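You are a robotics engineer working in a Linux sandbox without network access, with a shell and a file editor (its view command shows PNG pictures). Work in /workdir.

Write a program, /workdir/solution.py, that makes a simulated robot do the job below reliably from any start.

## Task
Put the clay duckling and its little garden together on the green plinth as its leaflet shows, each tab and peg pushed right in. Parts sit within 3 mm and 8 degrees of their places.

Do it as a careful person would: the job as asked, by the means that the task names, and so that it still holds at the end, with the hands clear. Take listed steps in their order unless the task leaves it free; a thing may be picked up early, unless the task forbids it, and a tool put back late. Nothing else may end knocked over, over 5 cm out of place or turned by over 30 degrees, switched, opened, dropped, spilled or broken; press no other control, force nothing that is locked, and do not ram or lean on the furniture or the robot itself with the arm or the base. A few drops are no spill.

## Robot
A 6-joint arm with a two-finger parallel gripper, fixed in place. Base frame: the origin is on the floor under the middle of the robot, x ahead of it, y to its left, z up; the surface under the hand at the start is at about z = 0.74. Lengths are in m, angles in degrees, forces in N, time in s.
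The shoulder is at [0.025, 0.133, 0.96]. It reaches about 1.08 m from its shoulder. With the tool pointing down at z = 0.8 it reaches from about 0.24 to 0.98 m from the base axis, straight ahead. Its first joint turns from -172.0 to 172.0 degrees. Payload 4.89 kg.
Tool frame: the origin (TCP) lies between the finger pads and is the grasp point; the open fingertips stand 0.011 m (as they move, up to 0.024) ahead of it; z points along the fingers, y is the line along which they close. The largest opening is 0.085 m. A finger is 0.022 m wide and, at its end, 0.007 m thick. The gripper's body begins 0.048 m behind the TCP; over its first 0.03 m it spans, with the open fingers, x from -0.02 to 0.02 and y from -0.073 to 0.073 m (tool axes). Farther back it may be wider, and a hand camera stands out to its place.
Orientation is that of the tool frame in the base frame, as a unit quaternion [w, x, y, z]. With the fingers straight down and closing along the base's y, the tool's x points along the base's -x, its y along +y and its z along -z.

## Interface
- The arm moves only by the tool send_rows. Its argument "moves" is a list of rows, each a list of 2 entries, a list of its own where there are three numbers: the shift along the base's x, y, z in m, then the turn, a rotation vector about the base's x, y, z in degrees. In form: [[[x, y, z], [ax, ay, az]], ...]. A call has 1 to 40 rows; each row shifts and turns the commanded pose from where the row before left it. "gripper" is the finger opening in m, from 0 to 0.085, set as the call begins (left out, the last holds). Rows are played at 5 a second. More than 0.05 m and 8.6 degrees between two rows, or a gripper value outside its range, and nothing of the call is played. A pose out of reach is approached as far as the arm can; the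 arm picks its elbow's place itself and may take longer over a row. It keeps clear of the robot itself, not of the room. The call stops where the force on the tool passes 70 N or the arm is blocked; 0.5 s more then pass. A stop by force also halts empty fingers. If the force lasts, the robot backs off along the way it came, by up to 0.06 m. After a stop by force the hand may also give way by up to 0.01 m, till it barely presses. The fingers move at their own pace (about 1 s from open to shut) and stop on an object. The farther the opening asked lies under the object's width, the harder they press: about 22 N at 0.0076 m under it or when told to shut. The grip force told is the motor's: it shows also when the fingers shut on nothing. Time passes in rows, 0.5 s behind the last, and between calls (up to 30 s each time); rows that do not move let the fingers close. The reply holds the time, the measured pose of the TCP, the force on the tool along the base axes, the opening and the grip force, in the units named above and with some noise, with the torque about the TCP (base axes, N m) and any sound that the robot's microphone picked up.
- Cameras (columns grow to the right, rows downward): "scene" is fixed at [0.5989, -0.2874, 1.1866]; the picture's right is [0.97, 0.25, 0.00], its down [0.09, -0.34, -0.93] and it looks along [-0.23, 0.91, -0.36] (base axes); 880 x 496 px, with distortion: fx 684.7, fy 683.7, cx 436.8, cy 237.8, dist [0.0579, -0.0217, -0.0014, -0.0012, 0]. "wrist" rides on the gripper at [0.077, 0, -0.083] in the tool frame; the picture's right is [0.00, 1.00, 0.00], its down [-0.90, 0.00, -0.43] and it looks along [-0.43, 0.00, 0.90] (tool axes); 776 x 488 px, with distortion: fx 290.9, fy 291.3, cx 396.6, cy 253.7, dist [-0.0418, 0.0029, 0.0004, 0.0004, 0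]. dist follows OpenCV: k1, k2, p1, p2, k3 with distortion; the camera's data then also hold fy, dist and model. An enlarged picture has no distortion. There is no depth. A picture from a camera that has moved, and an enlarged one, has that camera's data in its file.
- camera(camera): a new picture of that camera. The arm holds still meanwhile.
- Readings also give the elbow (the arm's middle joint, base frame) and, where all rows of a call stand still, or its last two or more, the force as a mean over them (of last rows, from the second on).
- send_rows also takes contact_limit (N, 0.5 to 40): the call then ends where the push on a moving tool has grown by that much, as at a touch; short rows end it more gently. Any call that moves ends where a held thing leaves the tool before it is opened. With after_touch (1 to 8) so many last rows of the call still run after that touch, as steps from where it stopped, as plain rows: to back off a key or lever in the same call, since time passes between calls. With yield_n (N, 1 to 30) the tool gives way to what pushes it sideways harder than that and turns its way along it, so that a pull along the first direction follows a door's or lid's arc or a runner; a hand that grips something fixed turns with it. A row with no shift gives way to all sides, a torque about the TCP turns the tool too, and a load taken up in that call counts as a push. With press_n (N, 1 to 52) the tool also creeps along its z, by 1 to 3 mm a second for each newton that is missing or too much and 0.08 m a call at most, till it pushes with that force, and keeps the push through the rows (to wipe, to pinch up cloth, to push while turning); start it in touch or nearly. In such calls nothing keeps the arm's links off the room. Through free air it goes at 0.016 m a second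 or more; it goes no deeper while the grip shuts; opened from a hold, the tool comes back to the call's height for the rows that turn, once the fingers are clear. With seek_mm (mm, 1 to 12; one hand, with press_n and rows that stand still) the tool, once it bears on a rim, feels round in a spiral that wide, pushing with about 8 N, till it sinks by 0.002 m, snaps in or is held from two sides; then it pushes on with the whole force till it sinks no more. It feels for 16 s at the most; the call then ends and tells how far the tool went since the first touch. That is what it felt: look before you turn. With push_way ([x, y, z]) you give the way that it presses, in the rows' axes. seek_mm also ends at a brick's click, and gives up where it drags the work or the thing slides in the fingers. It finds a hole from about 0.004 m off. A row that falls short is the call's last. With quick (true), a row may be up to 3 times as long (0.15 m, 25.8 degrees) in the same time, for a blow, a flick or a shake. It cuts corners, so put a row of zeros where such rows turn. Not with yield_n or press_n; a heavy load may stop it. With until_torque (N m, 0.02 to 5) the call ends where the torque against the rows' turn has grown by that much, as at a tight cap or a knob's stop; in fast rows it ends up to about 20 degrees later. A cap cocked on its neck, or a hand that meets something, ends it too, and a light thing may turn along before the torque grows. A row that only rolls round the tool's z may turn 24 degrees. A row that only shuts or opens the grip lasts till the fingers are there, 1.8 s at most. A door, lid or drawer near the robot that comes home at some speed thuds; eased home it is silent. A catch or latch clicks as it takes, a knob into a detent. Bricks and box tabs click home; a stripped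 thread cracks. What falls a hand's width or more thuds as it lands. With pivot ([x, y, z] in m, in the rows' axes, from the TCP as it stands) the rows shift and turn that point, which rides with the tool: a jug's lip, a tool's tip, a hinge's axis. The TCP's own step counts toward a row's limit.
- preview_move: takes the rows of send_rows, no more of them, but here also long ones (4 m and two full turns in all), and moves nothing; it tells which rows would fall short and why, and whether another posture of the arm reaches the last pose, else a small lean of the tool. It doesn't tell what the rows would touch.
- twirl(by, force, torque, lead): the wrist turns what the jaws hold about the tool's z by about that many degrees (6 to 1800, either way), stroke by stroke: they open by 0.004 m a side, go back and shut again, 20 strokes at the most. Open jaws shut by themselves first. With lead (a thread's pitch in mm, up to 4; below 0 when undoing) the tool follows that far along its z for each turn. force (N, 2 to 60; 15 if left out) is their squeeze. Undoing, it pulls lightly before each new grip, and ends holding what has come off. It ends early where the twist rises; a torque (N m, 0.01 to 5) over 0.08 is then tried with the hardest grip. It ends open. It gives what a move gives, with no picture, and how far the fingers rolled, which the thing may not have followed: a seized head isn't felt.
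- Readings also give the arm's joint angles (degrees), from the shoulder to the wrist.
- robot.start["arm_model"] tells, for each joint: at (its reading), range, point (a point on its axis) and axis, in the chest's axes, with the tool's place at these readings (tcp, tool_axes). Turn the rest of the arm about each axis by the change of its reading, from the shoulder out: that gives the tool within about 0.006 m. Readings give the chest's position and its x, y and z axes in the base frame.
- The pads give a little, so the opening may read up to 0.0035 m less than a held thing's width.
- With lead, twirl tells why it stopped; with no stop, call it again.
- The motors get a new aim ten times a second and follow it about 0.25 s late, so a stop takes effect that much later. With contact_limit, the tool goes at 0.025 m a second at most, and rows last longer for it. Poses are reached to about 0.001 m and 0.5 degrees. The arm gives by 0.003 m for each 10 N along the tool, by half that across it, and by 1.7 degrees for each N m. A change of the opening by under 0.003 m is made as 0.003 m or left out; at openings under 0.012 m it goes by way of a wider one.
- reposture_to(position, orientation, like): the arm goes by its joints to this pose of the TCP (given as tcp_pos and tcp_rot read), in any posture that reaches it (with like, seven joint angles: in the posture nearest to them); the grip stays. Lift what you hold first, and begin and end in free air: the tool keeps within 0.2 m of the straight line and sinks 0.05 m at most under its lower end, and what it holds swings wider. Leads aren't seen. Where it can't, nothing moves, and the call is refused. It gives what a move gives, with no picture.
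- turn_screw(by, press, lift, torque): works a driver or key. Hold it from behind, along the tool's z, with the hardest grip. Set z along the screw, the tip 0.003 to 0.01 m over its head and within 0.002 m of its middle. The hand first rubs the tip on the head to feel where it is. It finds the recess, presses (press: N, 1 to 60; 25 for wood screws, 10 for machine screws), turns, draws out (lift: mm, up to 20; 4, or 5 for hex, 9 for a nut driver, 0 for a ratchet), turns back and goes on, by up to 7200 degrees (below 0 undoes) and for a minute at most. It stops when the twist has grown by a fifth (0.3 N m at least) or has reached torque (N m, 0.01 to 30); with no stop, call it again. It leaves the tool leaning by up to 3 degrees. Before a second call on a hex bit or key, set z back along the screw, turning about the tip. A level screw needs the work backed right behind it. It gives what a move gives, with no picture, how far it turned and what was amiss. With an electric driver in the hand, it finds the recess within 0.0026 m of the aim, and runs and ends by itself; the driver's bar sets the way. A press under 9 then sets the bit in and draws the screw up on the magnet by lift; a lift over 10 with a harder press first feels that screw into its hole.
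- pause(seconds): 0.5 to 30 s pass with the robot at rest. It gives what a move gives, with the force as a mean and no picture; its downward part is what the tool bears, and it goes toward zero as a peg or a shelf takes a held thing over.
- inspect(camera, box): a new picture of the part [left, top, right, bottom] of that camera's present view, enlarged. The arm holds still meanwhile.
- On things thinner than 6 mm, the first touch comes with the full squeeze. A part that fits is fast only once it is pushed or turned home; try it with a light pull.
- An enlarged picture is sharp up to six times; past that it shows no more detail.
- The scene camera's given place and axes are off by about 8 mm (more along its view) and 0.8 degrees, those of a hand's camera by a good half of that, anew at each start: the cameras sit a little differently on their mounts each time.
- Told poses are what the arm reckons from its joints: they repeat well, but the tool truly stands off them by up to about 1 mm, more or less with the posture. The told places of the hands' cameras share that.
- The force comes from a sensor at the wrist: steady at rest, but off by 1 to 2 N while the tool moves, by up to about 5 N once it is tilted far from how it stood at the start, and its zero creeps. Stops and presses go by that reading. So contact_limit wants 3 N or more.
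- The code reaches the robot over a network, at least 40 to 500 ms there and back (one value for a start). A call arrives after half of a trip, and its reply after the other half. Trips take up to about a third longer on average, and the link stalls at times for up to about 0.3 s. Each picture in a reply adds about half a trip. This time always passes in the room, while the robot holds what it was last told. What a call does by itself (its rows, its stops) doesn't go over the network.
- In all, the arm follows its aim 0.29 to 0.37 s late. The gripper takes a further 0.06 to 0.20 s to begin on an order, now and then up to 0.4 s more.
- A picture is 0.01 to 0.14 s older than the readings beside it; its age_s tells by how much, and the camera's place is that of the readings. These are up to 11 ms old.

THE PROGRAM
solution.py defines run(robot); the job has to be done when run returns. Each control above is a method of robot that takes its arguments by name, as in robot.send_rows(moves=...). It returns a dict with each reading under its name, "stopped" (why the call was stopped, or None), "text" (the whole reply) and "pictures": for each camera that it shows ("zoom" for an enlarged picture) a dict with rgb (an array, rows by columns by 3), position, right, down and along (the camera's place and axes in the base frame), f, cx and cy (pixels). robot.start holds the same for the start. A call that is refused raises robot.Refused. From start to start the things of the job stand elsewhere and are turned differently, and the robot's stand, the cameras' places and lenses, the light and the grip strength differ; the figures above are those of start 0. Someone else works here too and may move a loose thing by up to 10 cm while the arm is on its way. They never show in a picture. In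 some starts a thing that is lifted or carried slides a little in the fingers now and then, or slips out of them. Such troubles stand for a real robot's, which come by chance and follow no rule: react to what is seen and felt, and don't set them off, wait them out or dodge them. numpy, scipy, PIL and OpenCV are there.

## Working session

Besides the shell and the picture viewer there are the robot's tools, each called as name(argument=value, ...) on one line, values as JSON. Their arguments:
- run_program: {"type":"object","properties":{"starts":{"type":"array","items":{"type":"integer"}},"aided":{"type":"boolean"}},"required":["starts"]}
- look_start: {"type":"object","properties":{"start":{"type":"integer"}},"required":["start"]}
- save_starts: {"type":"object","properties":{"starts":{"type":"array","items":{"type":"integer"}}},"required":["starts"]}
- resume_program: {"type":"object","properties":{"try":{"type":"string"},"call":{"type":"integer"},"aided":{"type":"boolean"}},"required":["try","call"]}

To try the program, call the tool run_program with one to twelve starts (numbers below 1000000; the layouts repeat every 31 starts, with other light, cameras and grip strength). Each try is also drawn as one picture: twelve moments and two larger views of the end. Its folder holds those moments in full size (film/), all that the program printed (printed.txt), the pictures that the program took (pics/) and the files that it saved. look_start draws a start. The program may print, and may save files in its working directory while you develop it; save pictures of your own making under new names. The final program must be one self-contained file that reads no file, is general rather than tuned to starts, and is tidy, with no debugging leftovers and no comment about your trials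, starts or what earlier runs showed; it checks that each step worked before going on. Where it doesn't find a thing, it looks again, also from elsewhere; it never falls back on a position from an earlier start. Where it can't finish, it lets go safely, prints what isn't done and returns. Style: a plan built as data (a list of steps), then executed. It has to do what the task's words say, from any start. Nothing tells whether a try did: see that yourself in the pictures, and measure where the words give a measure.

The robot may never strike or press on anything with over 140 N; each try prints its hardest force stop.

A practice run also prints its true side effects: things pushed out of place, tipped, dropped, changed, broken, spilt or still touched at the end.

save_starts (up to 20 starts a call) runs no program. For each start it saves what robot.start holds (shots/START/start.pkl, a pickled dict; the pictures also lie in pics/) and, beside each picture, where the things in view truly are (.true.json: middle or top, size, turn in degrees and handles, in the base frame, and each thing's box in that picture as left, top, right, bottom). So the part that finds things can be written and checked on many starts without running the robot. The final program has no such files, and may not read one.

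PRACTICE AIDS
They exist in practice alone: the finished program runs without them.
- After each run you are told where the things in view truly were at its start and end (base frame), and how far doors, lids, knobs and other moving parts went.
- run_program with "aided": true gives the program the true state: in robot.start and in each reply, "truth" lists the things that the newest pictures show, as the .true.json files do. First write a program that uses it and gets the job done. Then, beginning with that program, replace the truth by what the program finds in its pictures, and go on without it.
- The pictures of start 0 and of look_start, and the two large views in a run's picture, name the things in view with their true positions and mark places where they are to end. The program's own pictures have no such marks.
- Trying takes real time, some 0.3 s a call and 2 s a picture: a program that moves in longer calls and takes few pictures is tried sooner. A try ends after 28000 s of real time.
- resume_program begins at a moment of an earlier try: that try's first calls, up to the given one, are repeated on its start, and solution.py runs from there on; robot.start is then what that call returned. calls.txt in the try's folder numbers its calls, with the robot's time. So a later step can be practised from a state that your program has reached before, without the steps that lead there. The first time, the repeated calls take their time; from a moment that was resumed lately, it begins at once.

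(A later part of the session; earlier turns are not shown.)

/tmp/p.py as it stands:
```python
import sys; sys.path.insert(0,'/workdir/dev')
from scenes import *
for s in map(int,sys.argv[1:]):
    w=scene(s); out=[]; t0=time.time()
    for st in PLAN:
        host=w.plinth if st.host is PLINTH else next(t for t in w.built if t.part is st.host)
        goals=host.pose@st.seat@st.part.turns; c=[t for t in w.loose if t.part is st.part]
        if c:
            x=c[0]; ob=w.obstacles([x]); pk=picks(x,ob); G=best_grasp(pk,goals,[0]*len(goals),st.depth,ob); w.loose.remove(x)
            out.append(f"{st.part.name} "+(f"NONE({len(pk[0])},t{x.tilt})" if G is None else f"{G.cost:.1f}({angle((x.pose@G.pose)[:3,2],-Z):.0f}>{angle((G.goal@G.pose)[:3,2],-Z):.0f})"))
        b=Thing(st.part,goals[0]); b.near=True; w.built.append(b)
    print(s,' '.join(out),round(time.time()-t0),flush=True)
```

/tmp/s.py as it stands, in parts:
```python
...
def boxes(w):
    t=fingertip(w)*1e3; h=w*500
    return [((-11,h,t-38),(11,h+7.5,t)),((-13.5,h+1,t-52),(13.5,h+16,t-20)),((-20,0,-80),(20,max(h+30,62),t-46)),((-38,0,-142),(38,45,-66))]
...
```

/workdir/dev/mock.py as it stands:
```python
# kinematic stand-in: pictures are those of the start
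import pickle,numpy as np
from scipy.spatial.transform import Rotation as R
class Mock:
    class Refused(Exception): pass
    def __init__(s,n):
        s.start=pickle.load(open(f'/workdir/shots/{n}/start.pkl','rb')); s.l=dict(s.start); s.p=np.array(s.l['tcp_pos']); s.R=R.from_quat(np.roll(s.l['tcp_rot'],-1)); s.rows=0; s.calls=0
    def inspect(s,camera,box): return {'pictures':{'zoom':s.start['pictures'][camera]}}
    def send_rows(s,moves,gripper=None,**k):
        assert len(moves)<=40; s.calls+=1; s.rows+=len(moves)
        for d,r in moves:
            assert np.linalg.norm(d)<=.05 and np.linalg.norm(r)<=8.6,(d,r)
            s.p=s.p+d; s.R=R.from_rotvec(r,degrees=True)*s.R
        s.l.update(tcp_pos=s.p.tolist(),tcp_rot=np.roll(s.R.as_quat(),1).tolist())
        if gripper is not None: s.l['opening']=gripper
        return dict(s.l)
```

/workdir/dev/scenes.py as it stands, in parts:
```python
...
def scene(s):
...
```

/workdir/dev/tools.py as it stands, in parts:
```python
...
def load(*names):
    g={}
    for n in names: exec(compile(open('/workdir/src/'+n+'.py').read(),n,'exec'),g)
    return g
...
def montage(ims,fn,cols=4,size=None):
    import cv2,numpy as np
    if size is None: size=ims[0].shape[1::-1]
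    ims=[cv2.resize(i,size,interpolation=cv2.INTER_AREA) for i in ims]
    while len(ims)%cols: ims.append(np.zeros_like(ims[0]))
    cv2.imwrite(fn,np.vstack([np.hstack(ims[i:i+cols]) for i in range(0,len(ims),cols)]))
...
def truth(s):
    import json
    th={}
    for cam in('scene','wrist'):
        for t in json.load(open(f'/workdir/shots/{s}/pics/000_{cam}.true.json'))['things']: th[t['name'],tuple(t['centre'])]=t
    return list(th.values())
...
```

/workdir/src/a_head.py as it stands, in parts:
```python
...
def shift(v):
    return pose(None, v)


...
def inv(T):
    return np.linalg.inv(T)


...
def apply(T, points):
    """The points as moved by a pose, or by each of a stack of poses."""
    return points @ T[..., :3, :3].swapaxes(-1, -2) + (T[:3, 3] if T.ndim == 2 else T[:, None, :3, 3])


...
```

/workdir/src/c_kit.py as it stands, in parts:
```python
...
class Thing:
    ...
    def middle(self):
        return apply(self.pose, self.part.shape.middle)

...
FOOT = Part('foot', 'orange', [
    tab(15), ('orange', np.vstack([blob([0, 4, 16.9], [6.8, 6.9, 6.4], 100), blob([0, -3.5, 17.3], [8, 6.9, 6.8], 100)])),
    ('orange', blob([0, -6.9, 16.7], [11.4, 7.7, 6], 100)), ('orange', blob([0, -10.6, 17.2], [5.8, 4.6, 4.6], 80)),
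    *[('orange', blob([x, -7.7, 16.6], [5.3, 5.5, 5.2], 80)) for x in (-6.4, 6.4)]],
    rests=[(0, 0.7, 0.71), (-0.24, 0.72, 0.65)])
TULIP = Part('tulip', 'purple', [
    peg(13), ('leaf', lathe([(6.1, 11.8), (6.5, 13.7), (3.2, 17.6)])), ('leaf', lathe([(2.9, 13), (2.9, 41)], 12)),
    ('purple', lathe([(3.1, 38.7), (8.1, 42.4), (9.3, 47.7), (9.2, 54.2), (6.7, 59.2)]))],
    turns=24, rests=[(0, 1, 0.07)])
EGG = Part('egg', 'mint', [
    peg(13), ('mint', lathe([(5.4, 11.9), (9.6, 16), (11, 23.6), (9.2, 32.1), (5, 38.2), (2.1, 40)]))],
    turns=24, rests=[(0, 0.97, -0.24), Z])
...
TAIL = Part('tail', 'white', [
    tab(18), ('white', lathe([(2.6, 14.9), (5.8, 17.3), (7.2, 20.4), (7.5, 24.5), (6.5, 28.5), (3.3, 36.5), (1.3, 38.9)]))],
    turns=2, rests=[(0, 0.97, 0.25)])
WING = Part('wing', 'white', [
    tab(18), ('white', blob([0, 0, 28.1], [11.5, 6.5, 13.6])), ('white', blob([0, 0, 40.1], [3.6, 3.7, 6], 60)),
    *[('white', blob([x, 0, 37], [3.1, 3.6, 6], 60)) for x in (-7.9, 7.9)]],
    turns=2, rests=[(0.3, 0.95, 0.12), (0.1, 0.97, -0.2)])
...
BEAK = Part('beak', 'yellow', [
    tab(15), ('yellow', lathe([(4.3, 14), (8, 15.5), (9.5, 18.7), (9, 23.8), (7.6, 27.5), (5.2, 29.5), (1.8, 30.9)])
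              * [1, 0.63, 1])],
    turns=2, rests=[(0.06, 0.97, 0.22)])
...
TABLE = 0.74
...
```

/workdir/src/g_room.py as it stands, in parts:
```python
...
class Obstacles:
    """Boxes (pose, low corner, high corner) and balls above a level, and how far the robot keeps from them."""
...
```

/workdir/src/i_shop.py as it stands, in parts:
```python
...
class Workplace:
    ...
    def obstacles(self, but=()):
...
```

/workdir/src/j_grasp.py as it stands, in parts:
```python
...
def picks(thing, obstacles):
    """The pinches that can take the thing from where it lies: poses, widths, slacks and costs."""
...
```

View /workdir/start0/pics/000_scene.png

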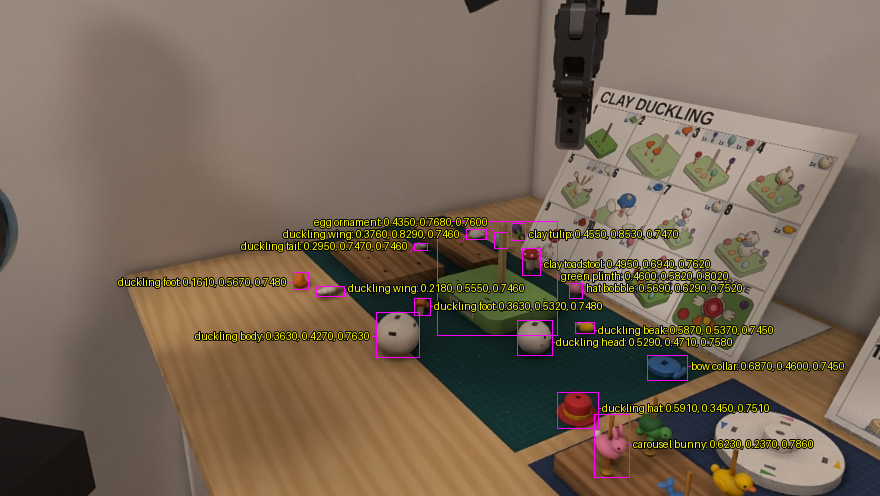

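View /workdir/start0/pics/000_wrist.png

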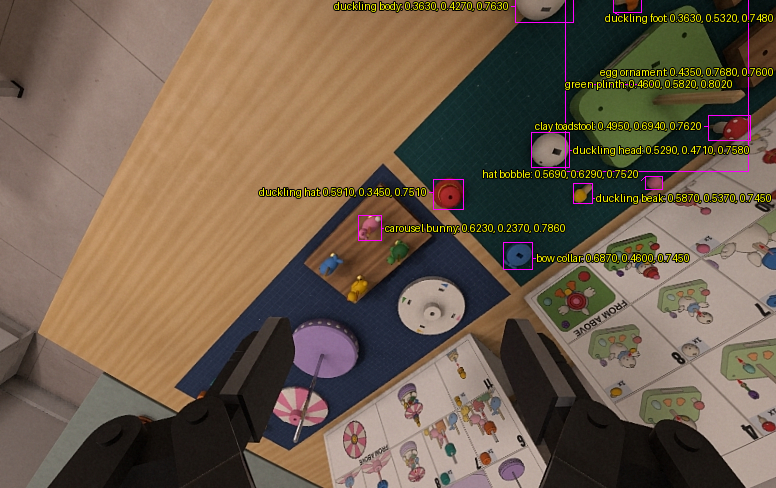

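```bash
cd /workdir && (python3 /tmp/p.py 0 1 2 3 4 5 6 7 > /tmp/p0.txt 2>&1 &) ; python3 /tmp/p.py 8 9 10 11 12 13 14 15 > /tmp/p1.txt 2>&1; sleep 20; cat /tmp/p0.txt /tmp/p1.txt; python3 -c "
import pickle
s=pickle.load(open('/workdir/shots/0/start.pkl','rb'))
print(s['arm_model'])
print([k for k in s])"
```

```text
0 foot 3.0(45>0) foot NONE(1091,t44) toadstool -0.0(0>0) tulip NONE(36,t86) egg -0.0(0>0) body 0.4(30>30) tail NONE(0,t76) wing 5.5(30>15) wing NONE(180,t83) collar 2.5(0>0) head 0.0(0>0) beak 2.1(0>13) hat -0.0(0>0) bobble 0.6(0>0) 17
1 foot NONE(1179,t47) foot NONE(1274,t44) toadstool 0.2(15>15) tulip 1.7(30>56) egg 0.0(8>8) body 0.4(30>30) tail 2.4(52>28) wing NONE(42,t83) wing 5.3(7>29) collar 2.4(0>0) head 0.0(0>0) beak NONE(66,t77) hat -0.0(0>0) bobble 0.6(0>0) 11
2 foot NONE(423,t47) foot NONE(0,t47) toadstool 0.1(15>15) tulip 1.7(30>56) egg -0.0(0>0) body 0.4(30>30) tail 3.5(15>9) wing NONE(0,t97) wing NONE(5,t83) collar 2.6(0>0) head 0.0(0>0) beak 2.2(0>13) hat -0.0(0>0) bobble 0.9(15>15) 10
3 foot NONE(473,t47) foot NONE(201,t44) toadstool -0.0(0>0) tulip 5.4(30>69) egg -0.0(0>0) body 0.4(30>30) tail 2.5(45>21) wing 3.3(52>8) wing 5.3(8>29) collar 2.4(0>0) head -0.0(0>0) beak NONE(0,t77) hat -0.0(0>0) bobble 1.1(23>22) 11
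4 foot NONE(213,t161) foot NONE(921,t44) toadstool -0.0(0>0) tulip 2.4(30>67) egg 0.0(0>0) body 0.4(30>30) tail 6.4(15>11) wing NONE(14,t82) wing NONE(10,t83) collar 2.4(0>0) head 0.0(0>0) beak 2.3(0>13) hat -0.0(0>0) bobble 0.6(0>0) 13
5 foot NONE(1068,t47) foot NONE(279,t47) toadstool -0.0(0>0) tulip 2.5(30>67) egg 0.4(23>23) body 0.4(30>30) tail 2.5(45>21) wing NONE(0,t97) wing 5.5(30>16) collar 2.4(0>0) head 0.0(0>0) beak 3.9(0>13) hat -0.0(0>0) bobble 0.6(0>0) 15
6 foot NONE(160,t154) foot NONE(52,t47) toadstool -0.0(0>0) tulip 1.7(30>56) egg -0.0(0>0) body 0.4(30>30) tail 2.4(52>28) wing 5.5(30>15) wing 4.7(30>15) collar 2.4(0>0) head 0.0(0>0) beak 2.2(0>13) hat -0.0(0>0) bobble 0.8(8>7) 15
7 foot 3.0(45>0) foot NONE(300,t45) toadstool -0.0(0>0) tulip 2.5(30>66) egg NONE(42,t122) body 0.4(30>30) tail 2.5(45>21) wing NONE(0,t83) wing NONE(27,t83) collar 2.4(0>0) head 0.0(0>0) beak 2.2(0>13) hat -0.0(0>0) bobble 0.6(0>0) 12
8 foot NONE(1115,t47) foot NONE(7,t44) toadstool 0.2(23>23) tulip 1.7(30>56) egg 0.0(0>0) body 0.4(30>30) tail 5.7(23>8) wing NONE(0,t83) wing 6.0(45>7) collar 2.7(8>8) head 0.0(0>0) beak 3.6(7>21) hat -0.0(0>0) bobble 0.7(8>8) 14
9 foot NONE(0,t44) foot NONE(626,t44) toadstool 0.1(15>15) tulip 3.7(30>67) egg NONE(105,t104) body 0.4(30>30) tail 2.6(52>28) wing 6.2(30>14) wing NONE(323,t102) collar 2.6(0>0) head 0.0(0>0) beak NONE(0,t77) hat -0.0(0>0) bobble 0.7(8>8) 10
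10 foot NONE(1084,t47) foot NONE(2,t47) toadstool 0.0(8>8) tulip 1.7(23>63) egg -0.0(0>0) body 0.4(30>30) tail NONE(573,t76) wing NONE(290,t83) wing 5.1(8>29) collar 2.4(0>0) head -0.0(0>0) beak 2.2(0>13) hat -0.0(0>0) bobble 0.7(8>8) 12
11 foot 3.0(45>0) foot NONE(128,t47) toadstool 0.1(15>15) tulip 2.5(30>66) egg -0.0(0>0) body 0.4(30>30) tail NONE(12,t84) wing NONE(294,t102) wing 5.2(8>29) collar 2.4(0>0) head 0.0(0>0) beak 2.1(0>13) hat -0.0(0>0) bobble 0.9(15>15) 11
12 foot NONE(0,t47) foot NONE(1138,t44) toadstool 0.0(8>8) tulip NONE(302,t86) egg -0.0(0>0) body 0.4(30>30) tail 2.5(45>21) wing NONE(0,t103) wing 5.4(0>32) collar 2.5(0>0) head 0.0(0>0) beak 2.2(0>13) hat -0.0(0>0) bobble 1.1(23>22) 9
13 foot NONE(409,t95) foot NONE(1111,t47) toadstool 0.0(8>8) tulip 2.3(8>81) egg 0.0(0>0) body 0.4(30>30) tail 2.4(52>28) wing 5.3(45>1) wing NONE(0,t83) collar 2.4(0>0) head 0.0(0>0) beak 7.0(38>24) hat 0.0(0>0) bobble 0.6(0>0) 13
14 foot NONE(954,t44) foot NONE(1191,t47) toadstool 0.1(15>15) tulip 1.7(23>63) egg -0.0(0>0) body 0.4(30>30) tail 3.0(52>29) wing 8.4(23>16) wing NONE(0,t83) collar 2.4(0>0) head -0.0(0>0) beak 2.1(0>13) hat -0.0(0>0) bobble 1.1(23>23) 13
15 foot NONE(677,t77) foot NONE(963,t44) toadstool 0.4(30>30) tulip 1.7(30>56) egg 0.4(23>23) body 0.4(30>30) tail NONE(139,t82) wing 5.3(45>1) wing 5.3(8>29) collar 3.0(0>0) head 0.0(0>0) beak 2.2(0>13) hat -0.0(0>0) bobble 0.6(0>0) 12
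{'at': [14.91, 10.39, 0.0, 88.99, 99.49, 90.08, 14.87], 'range': [[-170.0, 170.0], [-95.0, 112.0], [0.0, 0.0], [2.0, 164.0], [-66.0, 273.0], [-170.0, 170.0], [-175.0, 175.0]], 'point': [[0.06, 0.0, 0.0], [0.0245, 0.1334, 0.0], [0.0245, 0.1334, 0.0], [0.1323, 0.0265, 0.418], [0.506, 0.126, 0.3541], [0.4733, 0.2487, 0.3541], [0.5702, 0.2744, 0.2543]], 'axis': [[0.0, 0.0, 1.0], [-0.2574, 0.9663, 0.0], [0.0, 0.0, 0.0], [-0.2574, 0.9663, 0.0], [0.2574, -0.9663, 0.0], [-0.9663, -0.2574, -0.0019], [0.0022, -0.0008, -1.0]], 'slides': [False, False, False, False, False, False, False], 'tcp': [0.5705, 0.2743, 0.1123], 'tool_axes': [[-1.0, -0.0007, -0.0022], [-0.0007, 1.0, -0.0008], [0.0022, -0.0008, -1.0]]}
['stopped', 'text', 't', 'tcp_pos', 'tcp_rot', 'force', 'wrist_torque', 'opening', 'finger_force', 'joint angles', 'elbow', 'chest position', 'chest axes', 'pictures', 'arm_model']
```

```bash
cd /workdir && cat > /tmp/z.py <<'E'
import sys; sys.path.insert(0,'/workdir/dev')
from scenes import *
for s in range(16):
    w=scene(s)
    for x in w.loose:
        if x.part not in (FOOT,WING,TAIL,BEAK,EGG,TULIP): continue
        ob=w.obstacles([x]); n=len(picks(x,ob)[0])
        if n<12:
            res=[]
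            def tr(name,o): res.append(f"{name}:{len(picks(x,o)[0])}")
            tr('noloose',w.obstacles(w.loose))
            o=w.obstacles([x]); o.boxes=o.boxes[1:]; tr('nowall',o)
            L=w.leaflet.pose; w.leaflet.pose=shift(Z)@L; tr('noleaf',w.obstacles([x])); w.leaflet.pose=L
            L=w.plinth.pose; w.plinth.pose=shift(2*Z)@L; tr('noplinth',w.obstacles([x])); w.plinth.pose=L
            B=w.blocks; w.blocks=[]; tr('noblock',w.obstacles([x])); w.blocks=B
            tr('bare',Obstacles(TABLE,[],[np.zeros((0,4))]))
            print(s,x.part.name,x.tilt,n,(apply(inv(w.mat.pose),x.middle)*1000).round(),'r',np.hypot(*x.middle[:2]).round(2),' '.join(res),flush=True)
E
python3 /tmp/z.py
```

```text
0 tail 76 0 [-190.   20.    7.] r 0.8 noloose:0 nowall:0 noleaf:0 noplinth:0 noblock:813 bare:1116
2 foot 47 0 [-267.  153.    8.] r 1.05 noloose:0 nowall:4 noleaf:0 noplinth:0 noblock:0 bare:31
2 wing 97 0 [-266.  -25.    7.] r 0.88 noloose:0 nowall:2 noleaf:0 noplinth:0 noblock:43 bare:385
2 wing 83 5 [-280.  -91.    7.] r 0.83 noloose:5 nowall:63 noleaf:5 noplinth:5 noblock:41 bare:206
3 beak 77 4 [-58. -18.   6.] r 0.79 noloose:4 nowall:4 noleaf:4 noplinth:4 noblock:1222 bare:1333
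4 wing 83 10 [-301.  -15.    8.] r 0.84 noloose:10 nowall:288 noleaf:10 noplinth:10 noblock:12 bare:296
5 wing 97 0 [-331. -189.   15.] r 0.71 noloose:0 nowall:40 noleaf:0 noplinth:0 noblock:0 bare:504
7 wing 83 0 [-208.  219.    9.] r 1.01 noloose:0 nowall:1 noleaf:55 noplinth:0 noblock:0 bare:72
8 foot 44 7 [-250.  210.   13.] r 1.06 noloose:7 nowall:12 noleaf:7 noplinth:7 noblock:12 bare:30
8 wing 83 0 [-214.   17.   12.] r 0.87 noloose:0 nowall:0 noleaf:0 noplinth:0 noblock:231 bare:297
9 foot 44 0 [-227.    3.   13.] r 0.81 noloose:0 nowall:0 noleaf:0 noplinth:0 noblock:945 bare:1116
9 beak 77 0 [-197.  -62.   10.] r 0.73 noloose:0 nowall:0 noleaf:0 noplinth:0 noblock:1166 bare:1611
10 foot 47 2 [-190.  227.   12.] r 1.07 noloose:2 nowall:2 noleaf:22 noplinth:2 noblock:2 bare:30
12 foot 47 0 [-309.   26.   11.] r 0.95 noloose:0 nowall:404 noleaf:0 noplinth:1 noblock:0 bare:424
12 wing 103 0 [-251.   26.   11.] r 0.93 noloose:0 nowall:0 noleaf:0 noplinth:0 noblock:154 bare:245
13 wing 83 0 [-267.   13.    7.] r 0.83 noloose:0 nowall:48 noleaf:0 noplinth:0 noblock:107 bare:359
14 wing 83 0 [-310.   84.    9.] r 0.85 noloose:0 nowall:251 noleaf:0 noplinth:0 noblock:0 bare:266
```

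```bash
cd /workdir && cat dev/near.py dev/replay.py; ls runs runs/010_start9 runs/010_start9/pics | head -80; python3 - <<'E'
import sys; sys.path.insert(0,'/workdir/dev')
from tools import *
for s in (0,3,9,12):
    print(s)
    for t in truth(s):
        if 'carousel' not in t['name']: print('  ',t['name'],t['centre'],t['size'],t['yaw'],t['tilt'])
E
```

```text
# close views of runs/010: groups of views per part, with poses fitted from the true orientation
import sys; sys.path.insert(0,'/workdir/dev')
from replay import *
g=loadall('i'); globals().update(g); np.set_printoptions(precision=2,suppress=True,linewidth=200)
def groups(s,names=None,run='010'):
    w=Workplace(mock.Mock(s)); cur=[]; TH=[t for t in truth(s) if max(t['size'])<.06]
    for r in records(f'{run}_start{s}'):
        if r[0]=='inspect': pic=r[2]['pictures']['zoom']
        if r[0]=='state' and r[1]!='survey':
            tag,name=r[1].split(); mid,st=r[2]
            if cur and not np.allclose(cur[0][0],mid): cur=[]
            if names and name not in names: continue
            restore(g,w,st); v=View(pic,w.mounts['wrist'],w.gains['wrist']); v.hand=w.hand(); cur.append((mid,tag,v))
            if len(cur)==6:
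                me=min(w.loose,key=lambda t:np.linalg.norm(t.middle-mid)); w.loose.remove(me)
                V=[c[2] for c in cur]; w.screen(V); cur=[]
                yield w,me,min(TH,key=lambda t:np.linalg.norm(mid-t['centre'])),V[::2],V[1::2]
def from_truth(part,t):
    out=[]
    for sg in (1,-1):
        for ph in ([0] if t['tilt']<3 else [0,25,-25,50,-50,75,-75] if part.name=='foot' else range(0,180,15) if part.round else [0,20,-20]):
            R=turn(X,sg*t['tilt'])@turn(Z,ph); R=turn(Z,t['yaw']-bearing(R[:3,0]))@R
            out.append(Thing(part,shift(t['centre'])@R@shift(-part.shape.middle)))
    return out[:1] if t['tilt']<3 else out
if __name__=='__main__':
  P={}
  for s in map(int,sys.argv[1:]):
    E=[]
    for w,me,t,N,Zm in groups(s):
        c=from_truth(me.part,t)
        for x in c: fit([x],[FREE],N,(5,3,2,1.5,1))
        x=max(c,key=lambda x:x.score); fit([x],[FREE],Zm,(1.5,1,.7,.6)); P[s,tuple(t['centre'])]=x.pose
        e=(x.middle-t['centre'])*1000; E.append(e)
        print(s,x.part.name,round(x.score,2),e,round(angle(x.pose[:3,2],Z)),t['tilt'],'low',round((lowest(x)-TABLE)*1000,1),'up',x.pose[2,:3])
    print('mean',np.mean(E,0),np.std(E,0))
    pickle.dump(P,open(f'/tmp/poses{s}.pkl','wb'))
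import sys,json,time; sys.path.insert(0,'/workdir/dev')
from tools import *
import mock
def report(w,s,np):
    TH=[t for t in truth(s) if max(t['size'])<.06]; out=[]; left=list(w.loose)
    for t in TH:
        c=[x for x in left if np.linalg.norm(x.middle-t['centre'])<.02]
        if not c: out.append('MISSING '+t['name']+str(t['centre'])); continue
        x=min(c,key=lambda x:np.linalg.norm(x.middle-t['centre'])); left.remove(x)
        tilt=np.degrees(np.arccos(x.pose[2,2])); yaw=np.degrees(np.arctan2(x.pose[1,0],x.pose[0,0]))
        n=len(x.part.turns); dy=0 if n>2 else (yaw-t['yaw']+180/n)%(360/n)-180/n
        e=np.linalg.norm(x.middle-t['centre'])*1000
        out.append(('' if x.part.name in t['name'] else 'WRONG('+t['name']+')')+f"{x.part.name} {x.score:.2f}"+(f" e{e:.0f}" if e>2 else '')+(f" t{tilt:.0f}/{t['tilt']}" if abs(tilt-t['tilt'])>5 else '')+(f" y{dy:.0f}" if abs(dy)>5 else ''))
    print(s,'; '.join(out+[f'EXTRA {x.part.name} {x.score:.2f} {x.middle.round(3)}' for x in left]))
runs:
002_start1
003_start0
004_start0
005_start0
006_start0
007_start0
008_start0
009_start0
009_start1
009_start12
009_start2
009_start6
009_start9
010_start0
010_start12
010_start3
010_start9

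runs/010_start9:
calls.txt
film
film.png
log.txt
pics
printed.txt
rec.pkl
solution.py

runs/010_start9/pics:
000_scene.json
000_scene.png
000_wrist.json
000_wrist.png
001_zoom.json
001_zoom.png
002_zoom.json
002_zoom.png
004_zoom.json
004_zoom.png
007_zoom.json
007_zoom.png
009_zoom.json
009_zoom.png
012_zoom.json
012_zoom.png
014_zoom.json
014_zoom.png
017_zoom.json
017_zoom.png
019_zoom.json
019_zoom.png
022_zoom.json
022_zoom.png
025_zoom.json
025_zoom.png
028_zoom.json
028_zoom.png
031_zoom.json
031_zoom.png
032_zoom.json
032_zoom.png
033_zoom.json
033_zoom.png
036_zoom.json
036_zoom.png
037_zoom.json
037_zoom.png
039_zoom.json
039_zoom.png
040_zoom.json
040_zoom.png
043_zoom.json
043_zoom.png
044_zoom.json
044_zoom.png
046_zoom.json
046_zoom.png
047_zoom.json
047_zoom.png
0
   green plinth [0.46, 0.582, 0.802] [0.154, 0.116, 0.123] -44.0 0
   duckling foot [0.161, 0.567, 0.748] [0.023, 0.026, 0.024] 44.0 47
   duckling foot [0.363, 0.532, 0.748] [0.023, 0.026, 0.024] -175.0 44
   clay toadstool [0.495, 0.694, 0.762] [0.027, 0.027, 0.045] -17.0 1
   clay tulip [0.455, 0.853, 0.747] [0.018, 0.018, 0.056] -157.0 86
   egg ornament [0.435, 0.768, 0.76] [0.022, 0.022, 0.04] -144.0 0
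   duckling body [0.363, 0.427, 0.763] [0.053, 0.053, 0.046] -88.0 0
   duckling wing [0.218, 0.555, 0.746] [0.023, 0.013, 0.046] -28.0 83
   duckling wing [0.376, 0.829, 0.746] [0.023, 0.013, 0.046] 129.0 83
   duckling tail [0.295, 0.747, 0.746] [0.015, 0.015, 0.039] 77.0 76
   bow collar [0.687, 0.46, 0.745] [0.038, 0.043, 0.01] 59.0 0
   duckling head [0.529, 0.471, 0.758] [0.043, 0.041, 0.036] 77.0 0
   duckling beak [0.587, 0.537, 0.745] [0.019, 0.012, 0.031] 45.0 77
   duckling hat [0.591, 0.345, 0.751] [0.044, 0.044, 0.023] -173.0 0
   hat bobble [0.569, 0.629, 0.752] [0.017, 0.017, 0.024] -154.0 0
3
   green plinth [0.45, 0.634, 0.802] [0.154, 0.116, 0.123] -45.0 0
   duckling foot [0.116, 0.72, 0.748] [0.023, 0.026, 0.024] -148.0 47
   duckling foot [0.207, 0.865, 0.748] [0.023, 0.026, 0.024] 82.0 44
   clay toadstool [0.168, 0.596, 0.762] [0.027, 0.027, 0.045] 68.0 1
   clay tulip [0.413, 0.738, 0.747] [0.018, 0.018, 0.056] -98.0 86
   egg ornament [0.547, 0.567, 0.76] [0.022, 0.022, 0.04] 53.0 0
   duckling body [0.572, 0.488, 0.763] [0.053, 0.053, 0.046] 44.0 0
   duckling wing [0.366, 0.48, 0.747] [0.023, 0.013, 0.046] -114.0 102
   duckling wing [0.23, 0.517, 0.746] [0.023, 0.013, 0.046] -152.0 83
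   duckling tail [0.286, 0.598, 0.746] [0.015, 0.015, 0.039] 89.0 76
   bow collar [0.283, 0.436, 0.745] [0.038, 0.043, 0.01] -73.0 0
   duckling head [0.492, 0.461, 0.758] [0.043, 0.041, 0.036] -168.0 0
   duckling beak [0.361, 0.698, 0.745] [0.019, 0.012, 0.031] 142.0 77
   duckling hat [0.504, 0.73, 0.751] [0.044, 0.044, 0.023] -10.0 0
   hat bobble [0.314, 0.965, 0.752] [0.017, 0.017, 0.024] -26.0 0
9
   green plinth [0.454, 0.565, 0.802] [0.154, 0.116, 0.123] -44.0 0
   duckling foot [0.26, 0.763, 0.748] [0.023, 0.026, 0.024] -51.0 44
   duckling foot [0.514, 0.672, 0.748] [0.023, 0.026, 0.024] -117.0 44
   clay toadstool [0.222, 0.804, 0.762] [0.027, 0.027, 0.045] 83.0 1
   clay tulip [0.469, 0.727, 0.747] [0.018, 0.018, 0.056] -101.0 86
   egg ornament [0.436, 0.67, 0.751] [0.022, 0.022, 0.04] -116.0 104
   duckling body [0.527, 0.359, 0.763] [0.053, 0.053, 0.046] 167.0 0
   duckling wing [0.5, 0.709, 0.746] [0.023, 0.013, 0.046] -41.0 83
   duckling wing [0.386, 0.48, 0.747] [0.023, 0.013, 0.046] -174.0 102
   duckling tail [0.309, 0.364, 0.746] [0.015, 0.015, 0.039] -80.0 76
   bow collar [0.589, 0.536, 0.745] [0.038, 0.043, 0.01] 134.0 0
   duckling head [0.621, 0.442, 0.758] [0.043, 0.041, 0.036] -128.0 0
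   duckling beak [0.235, 0.696, 0.745] [0.019, 0.012, 0.031] -146.0 77
   duckling hat [0.559, 0.62, 0.751] [0.044, 0.044, 0.023] 117.0 0
   hat bobble [0.385, 0.865, 0.752] [0.017, 0.017, 0.024] -150.0 0
12
   green plinth [0.472, 0.559, 0.802] [0.154, 0.116, 0.123] 117.0 0
   duckling foot [0.29, 0.908, 0.748] [0.023, 0.026, 0.024] 156.0 47
   duckling foot [0.283, 0.5, 0.748] [0.023, 0.026, 0.024] 108.0 44
   clay toadstool [0.559, 0.758, 0.762] [0.027, 0.027, 0.045] 88.0 1
   clay tulip [0.143, 0.732, 0.747] [0.018, 0.018, 0.056] -109.0 86
   egg ornament [0.513, 0.706, 0.76] [0.022, 0.022, 0.04] 39.0 0
   duckling body [0.728, 0.461, 0.763] [0.053, 0.053, 0.046] -120.0 0
   duckling wing [0.331, 0.867, 0.747] [0.023, 0.013, 0.046] 63.0 103
   duckling wing [0.565, 0.654, 0.746] [0.023, 0.013, 0.046] -61.0 83
   duckling tail [0.238, 0.842, 0.746] [0.015, 0.015, 0.039] 9.0 76
   bow collar [0.602, 0.398, 0.745] [0.038, 0.043, 0.01] 119.0 0
   duckling head [0.63, 0.695, 0.758] [0.043, 0.041, 0.036] -34.0 0
   duckling beak [0.651, 0.601, 0.745] [0.019, 0.012, 0.031] -84.0 77
   duckling hat [0.457, 0.369, 0.751] [0.044, 0.044, 0.023] 58.0 0
   hat bobble [0.397, 0.933, 0.752] [0.017, 0.017, 0.024] -110.0 0
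   slotted drying block [0.334, 0.744, 0.75] [0.18, 0.116, 0.02] -45.0 0
```

```bash
cd /workdir && python3 - <<'E'
import sys; sys.path.insert(0,'/workdir/dev')
from tools import *
import cv2
ims=[]
for s in (0,3,9,12):
    for n in ('014','017'):
        ims.append(cv2.imread(f'runs/010_start{s}/pics/{n}_zoom.png'))
print(ims[0].shape)
montage(ims,'/tmp/a.png',2,(776,488))
E
```

```text
[ WARN:0@0.010] global loadsave.cpp:275 findDecoder imread_('runs/010_start0/pics/014_zoom.png'): can't open/read file: check file path/integrity
Traceback (most recent call last):
  File "<stdin>", line 8, in <module>
AttributeError: 'NoneType' object has no attribute 'shape'
```

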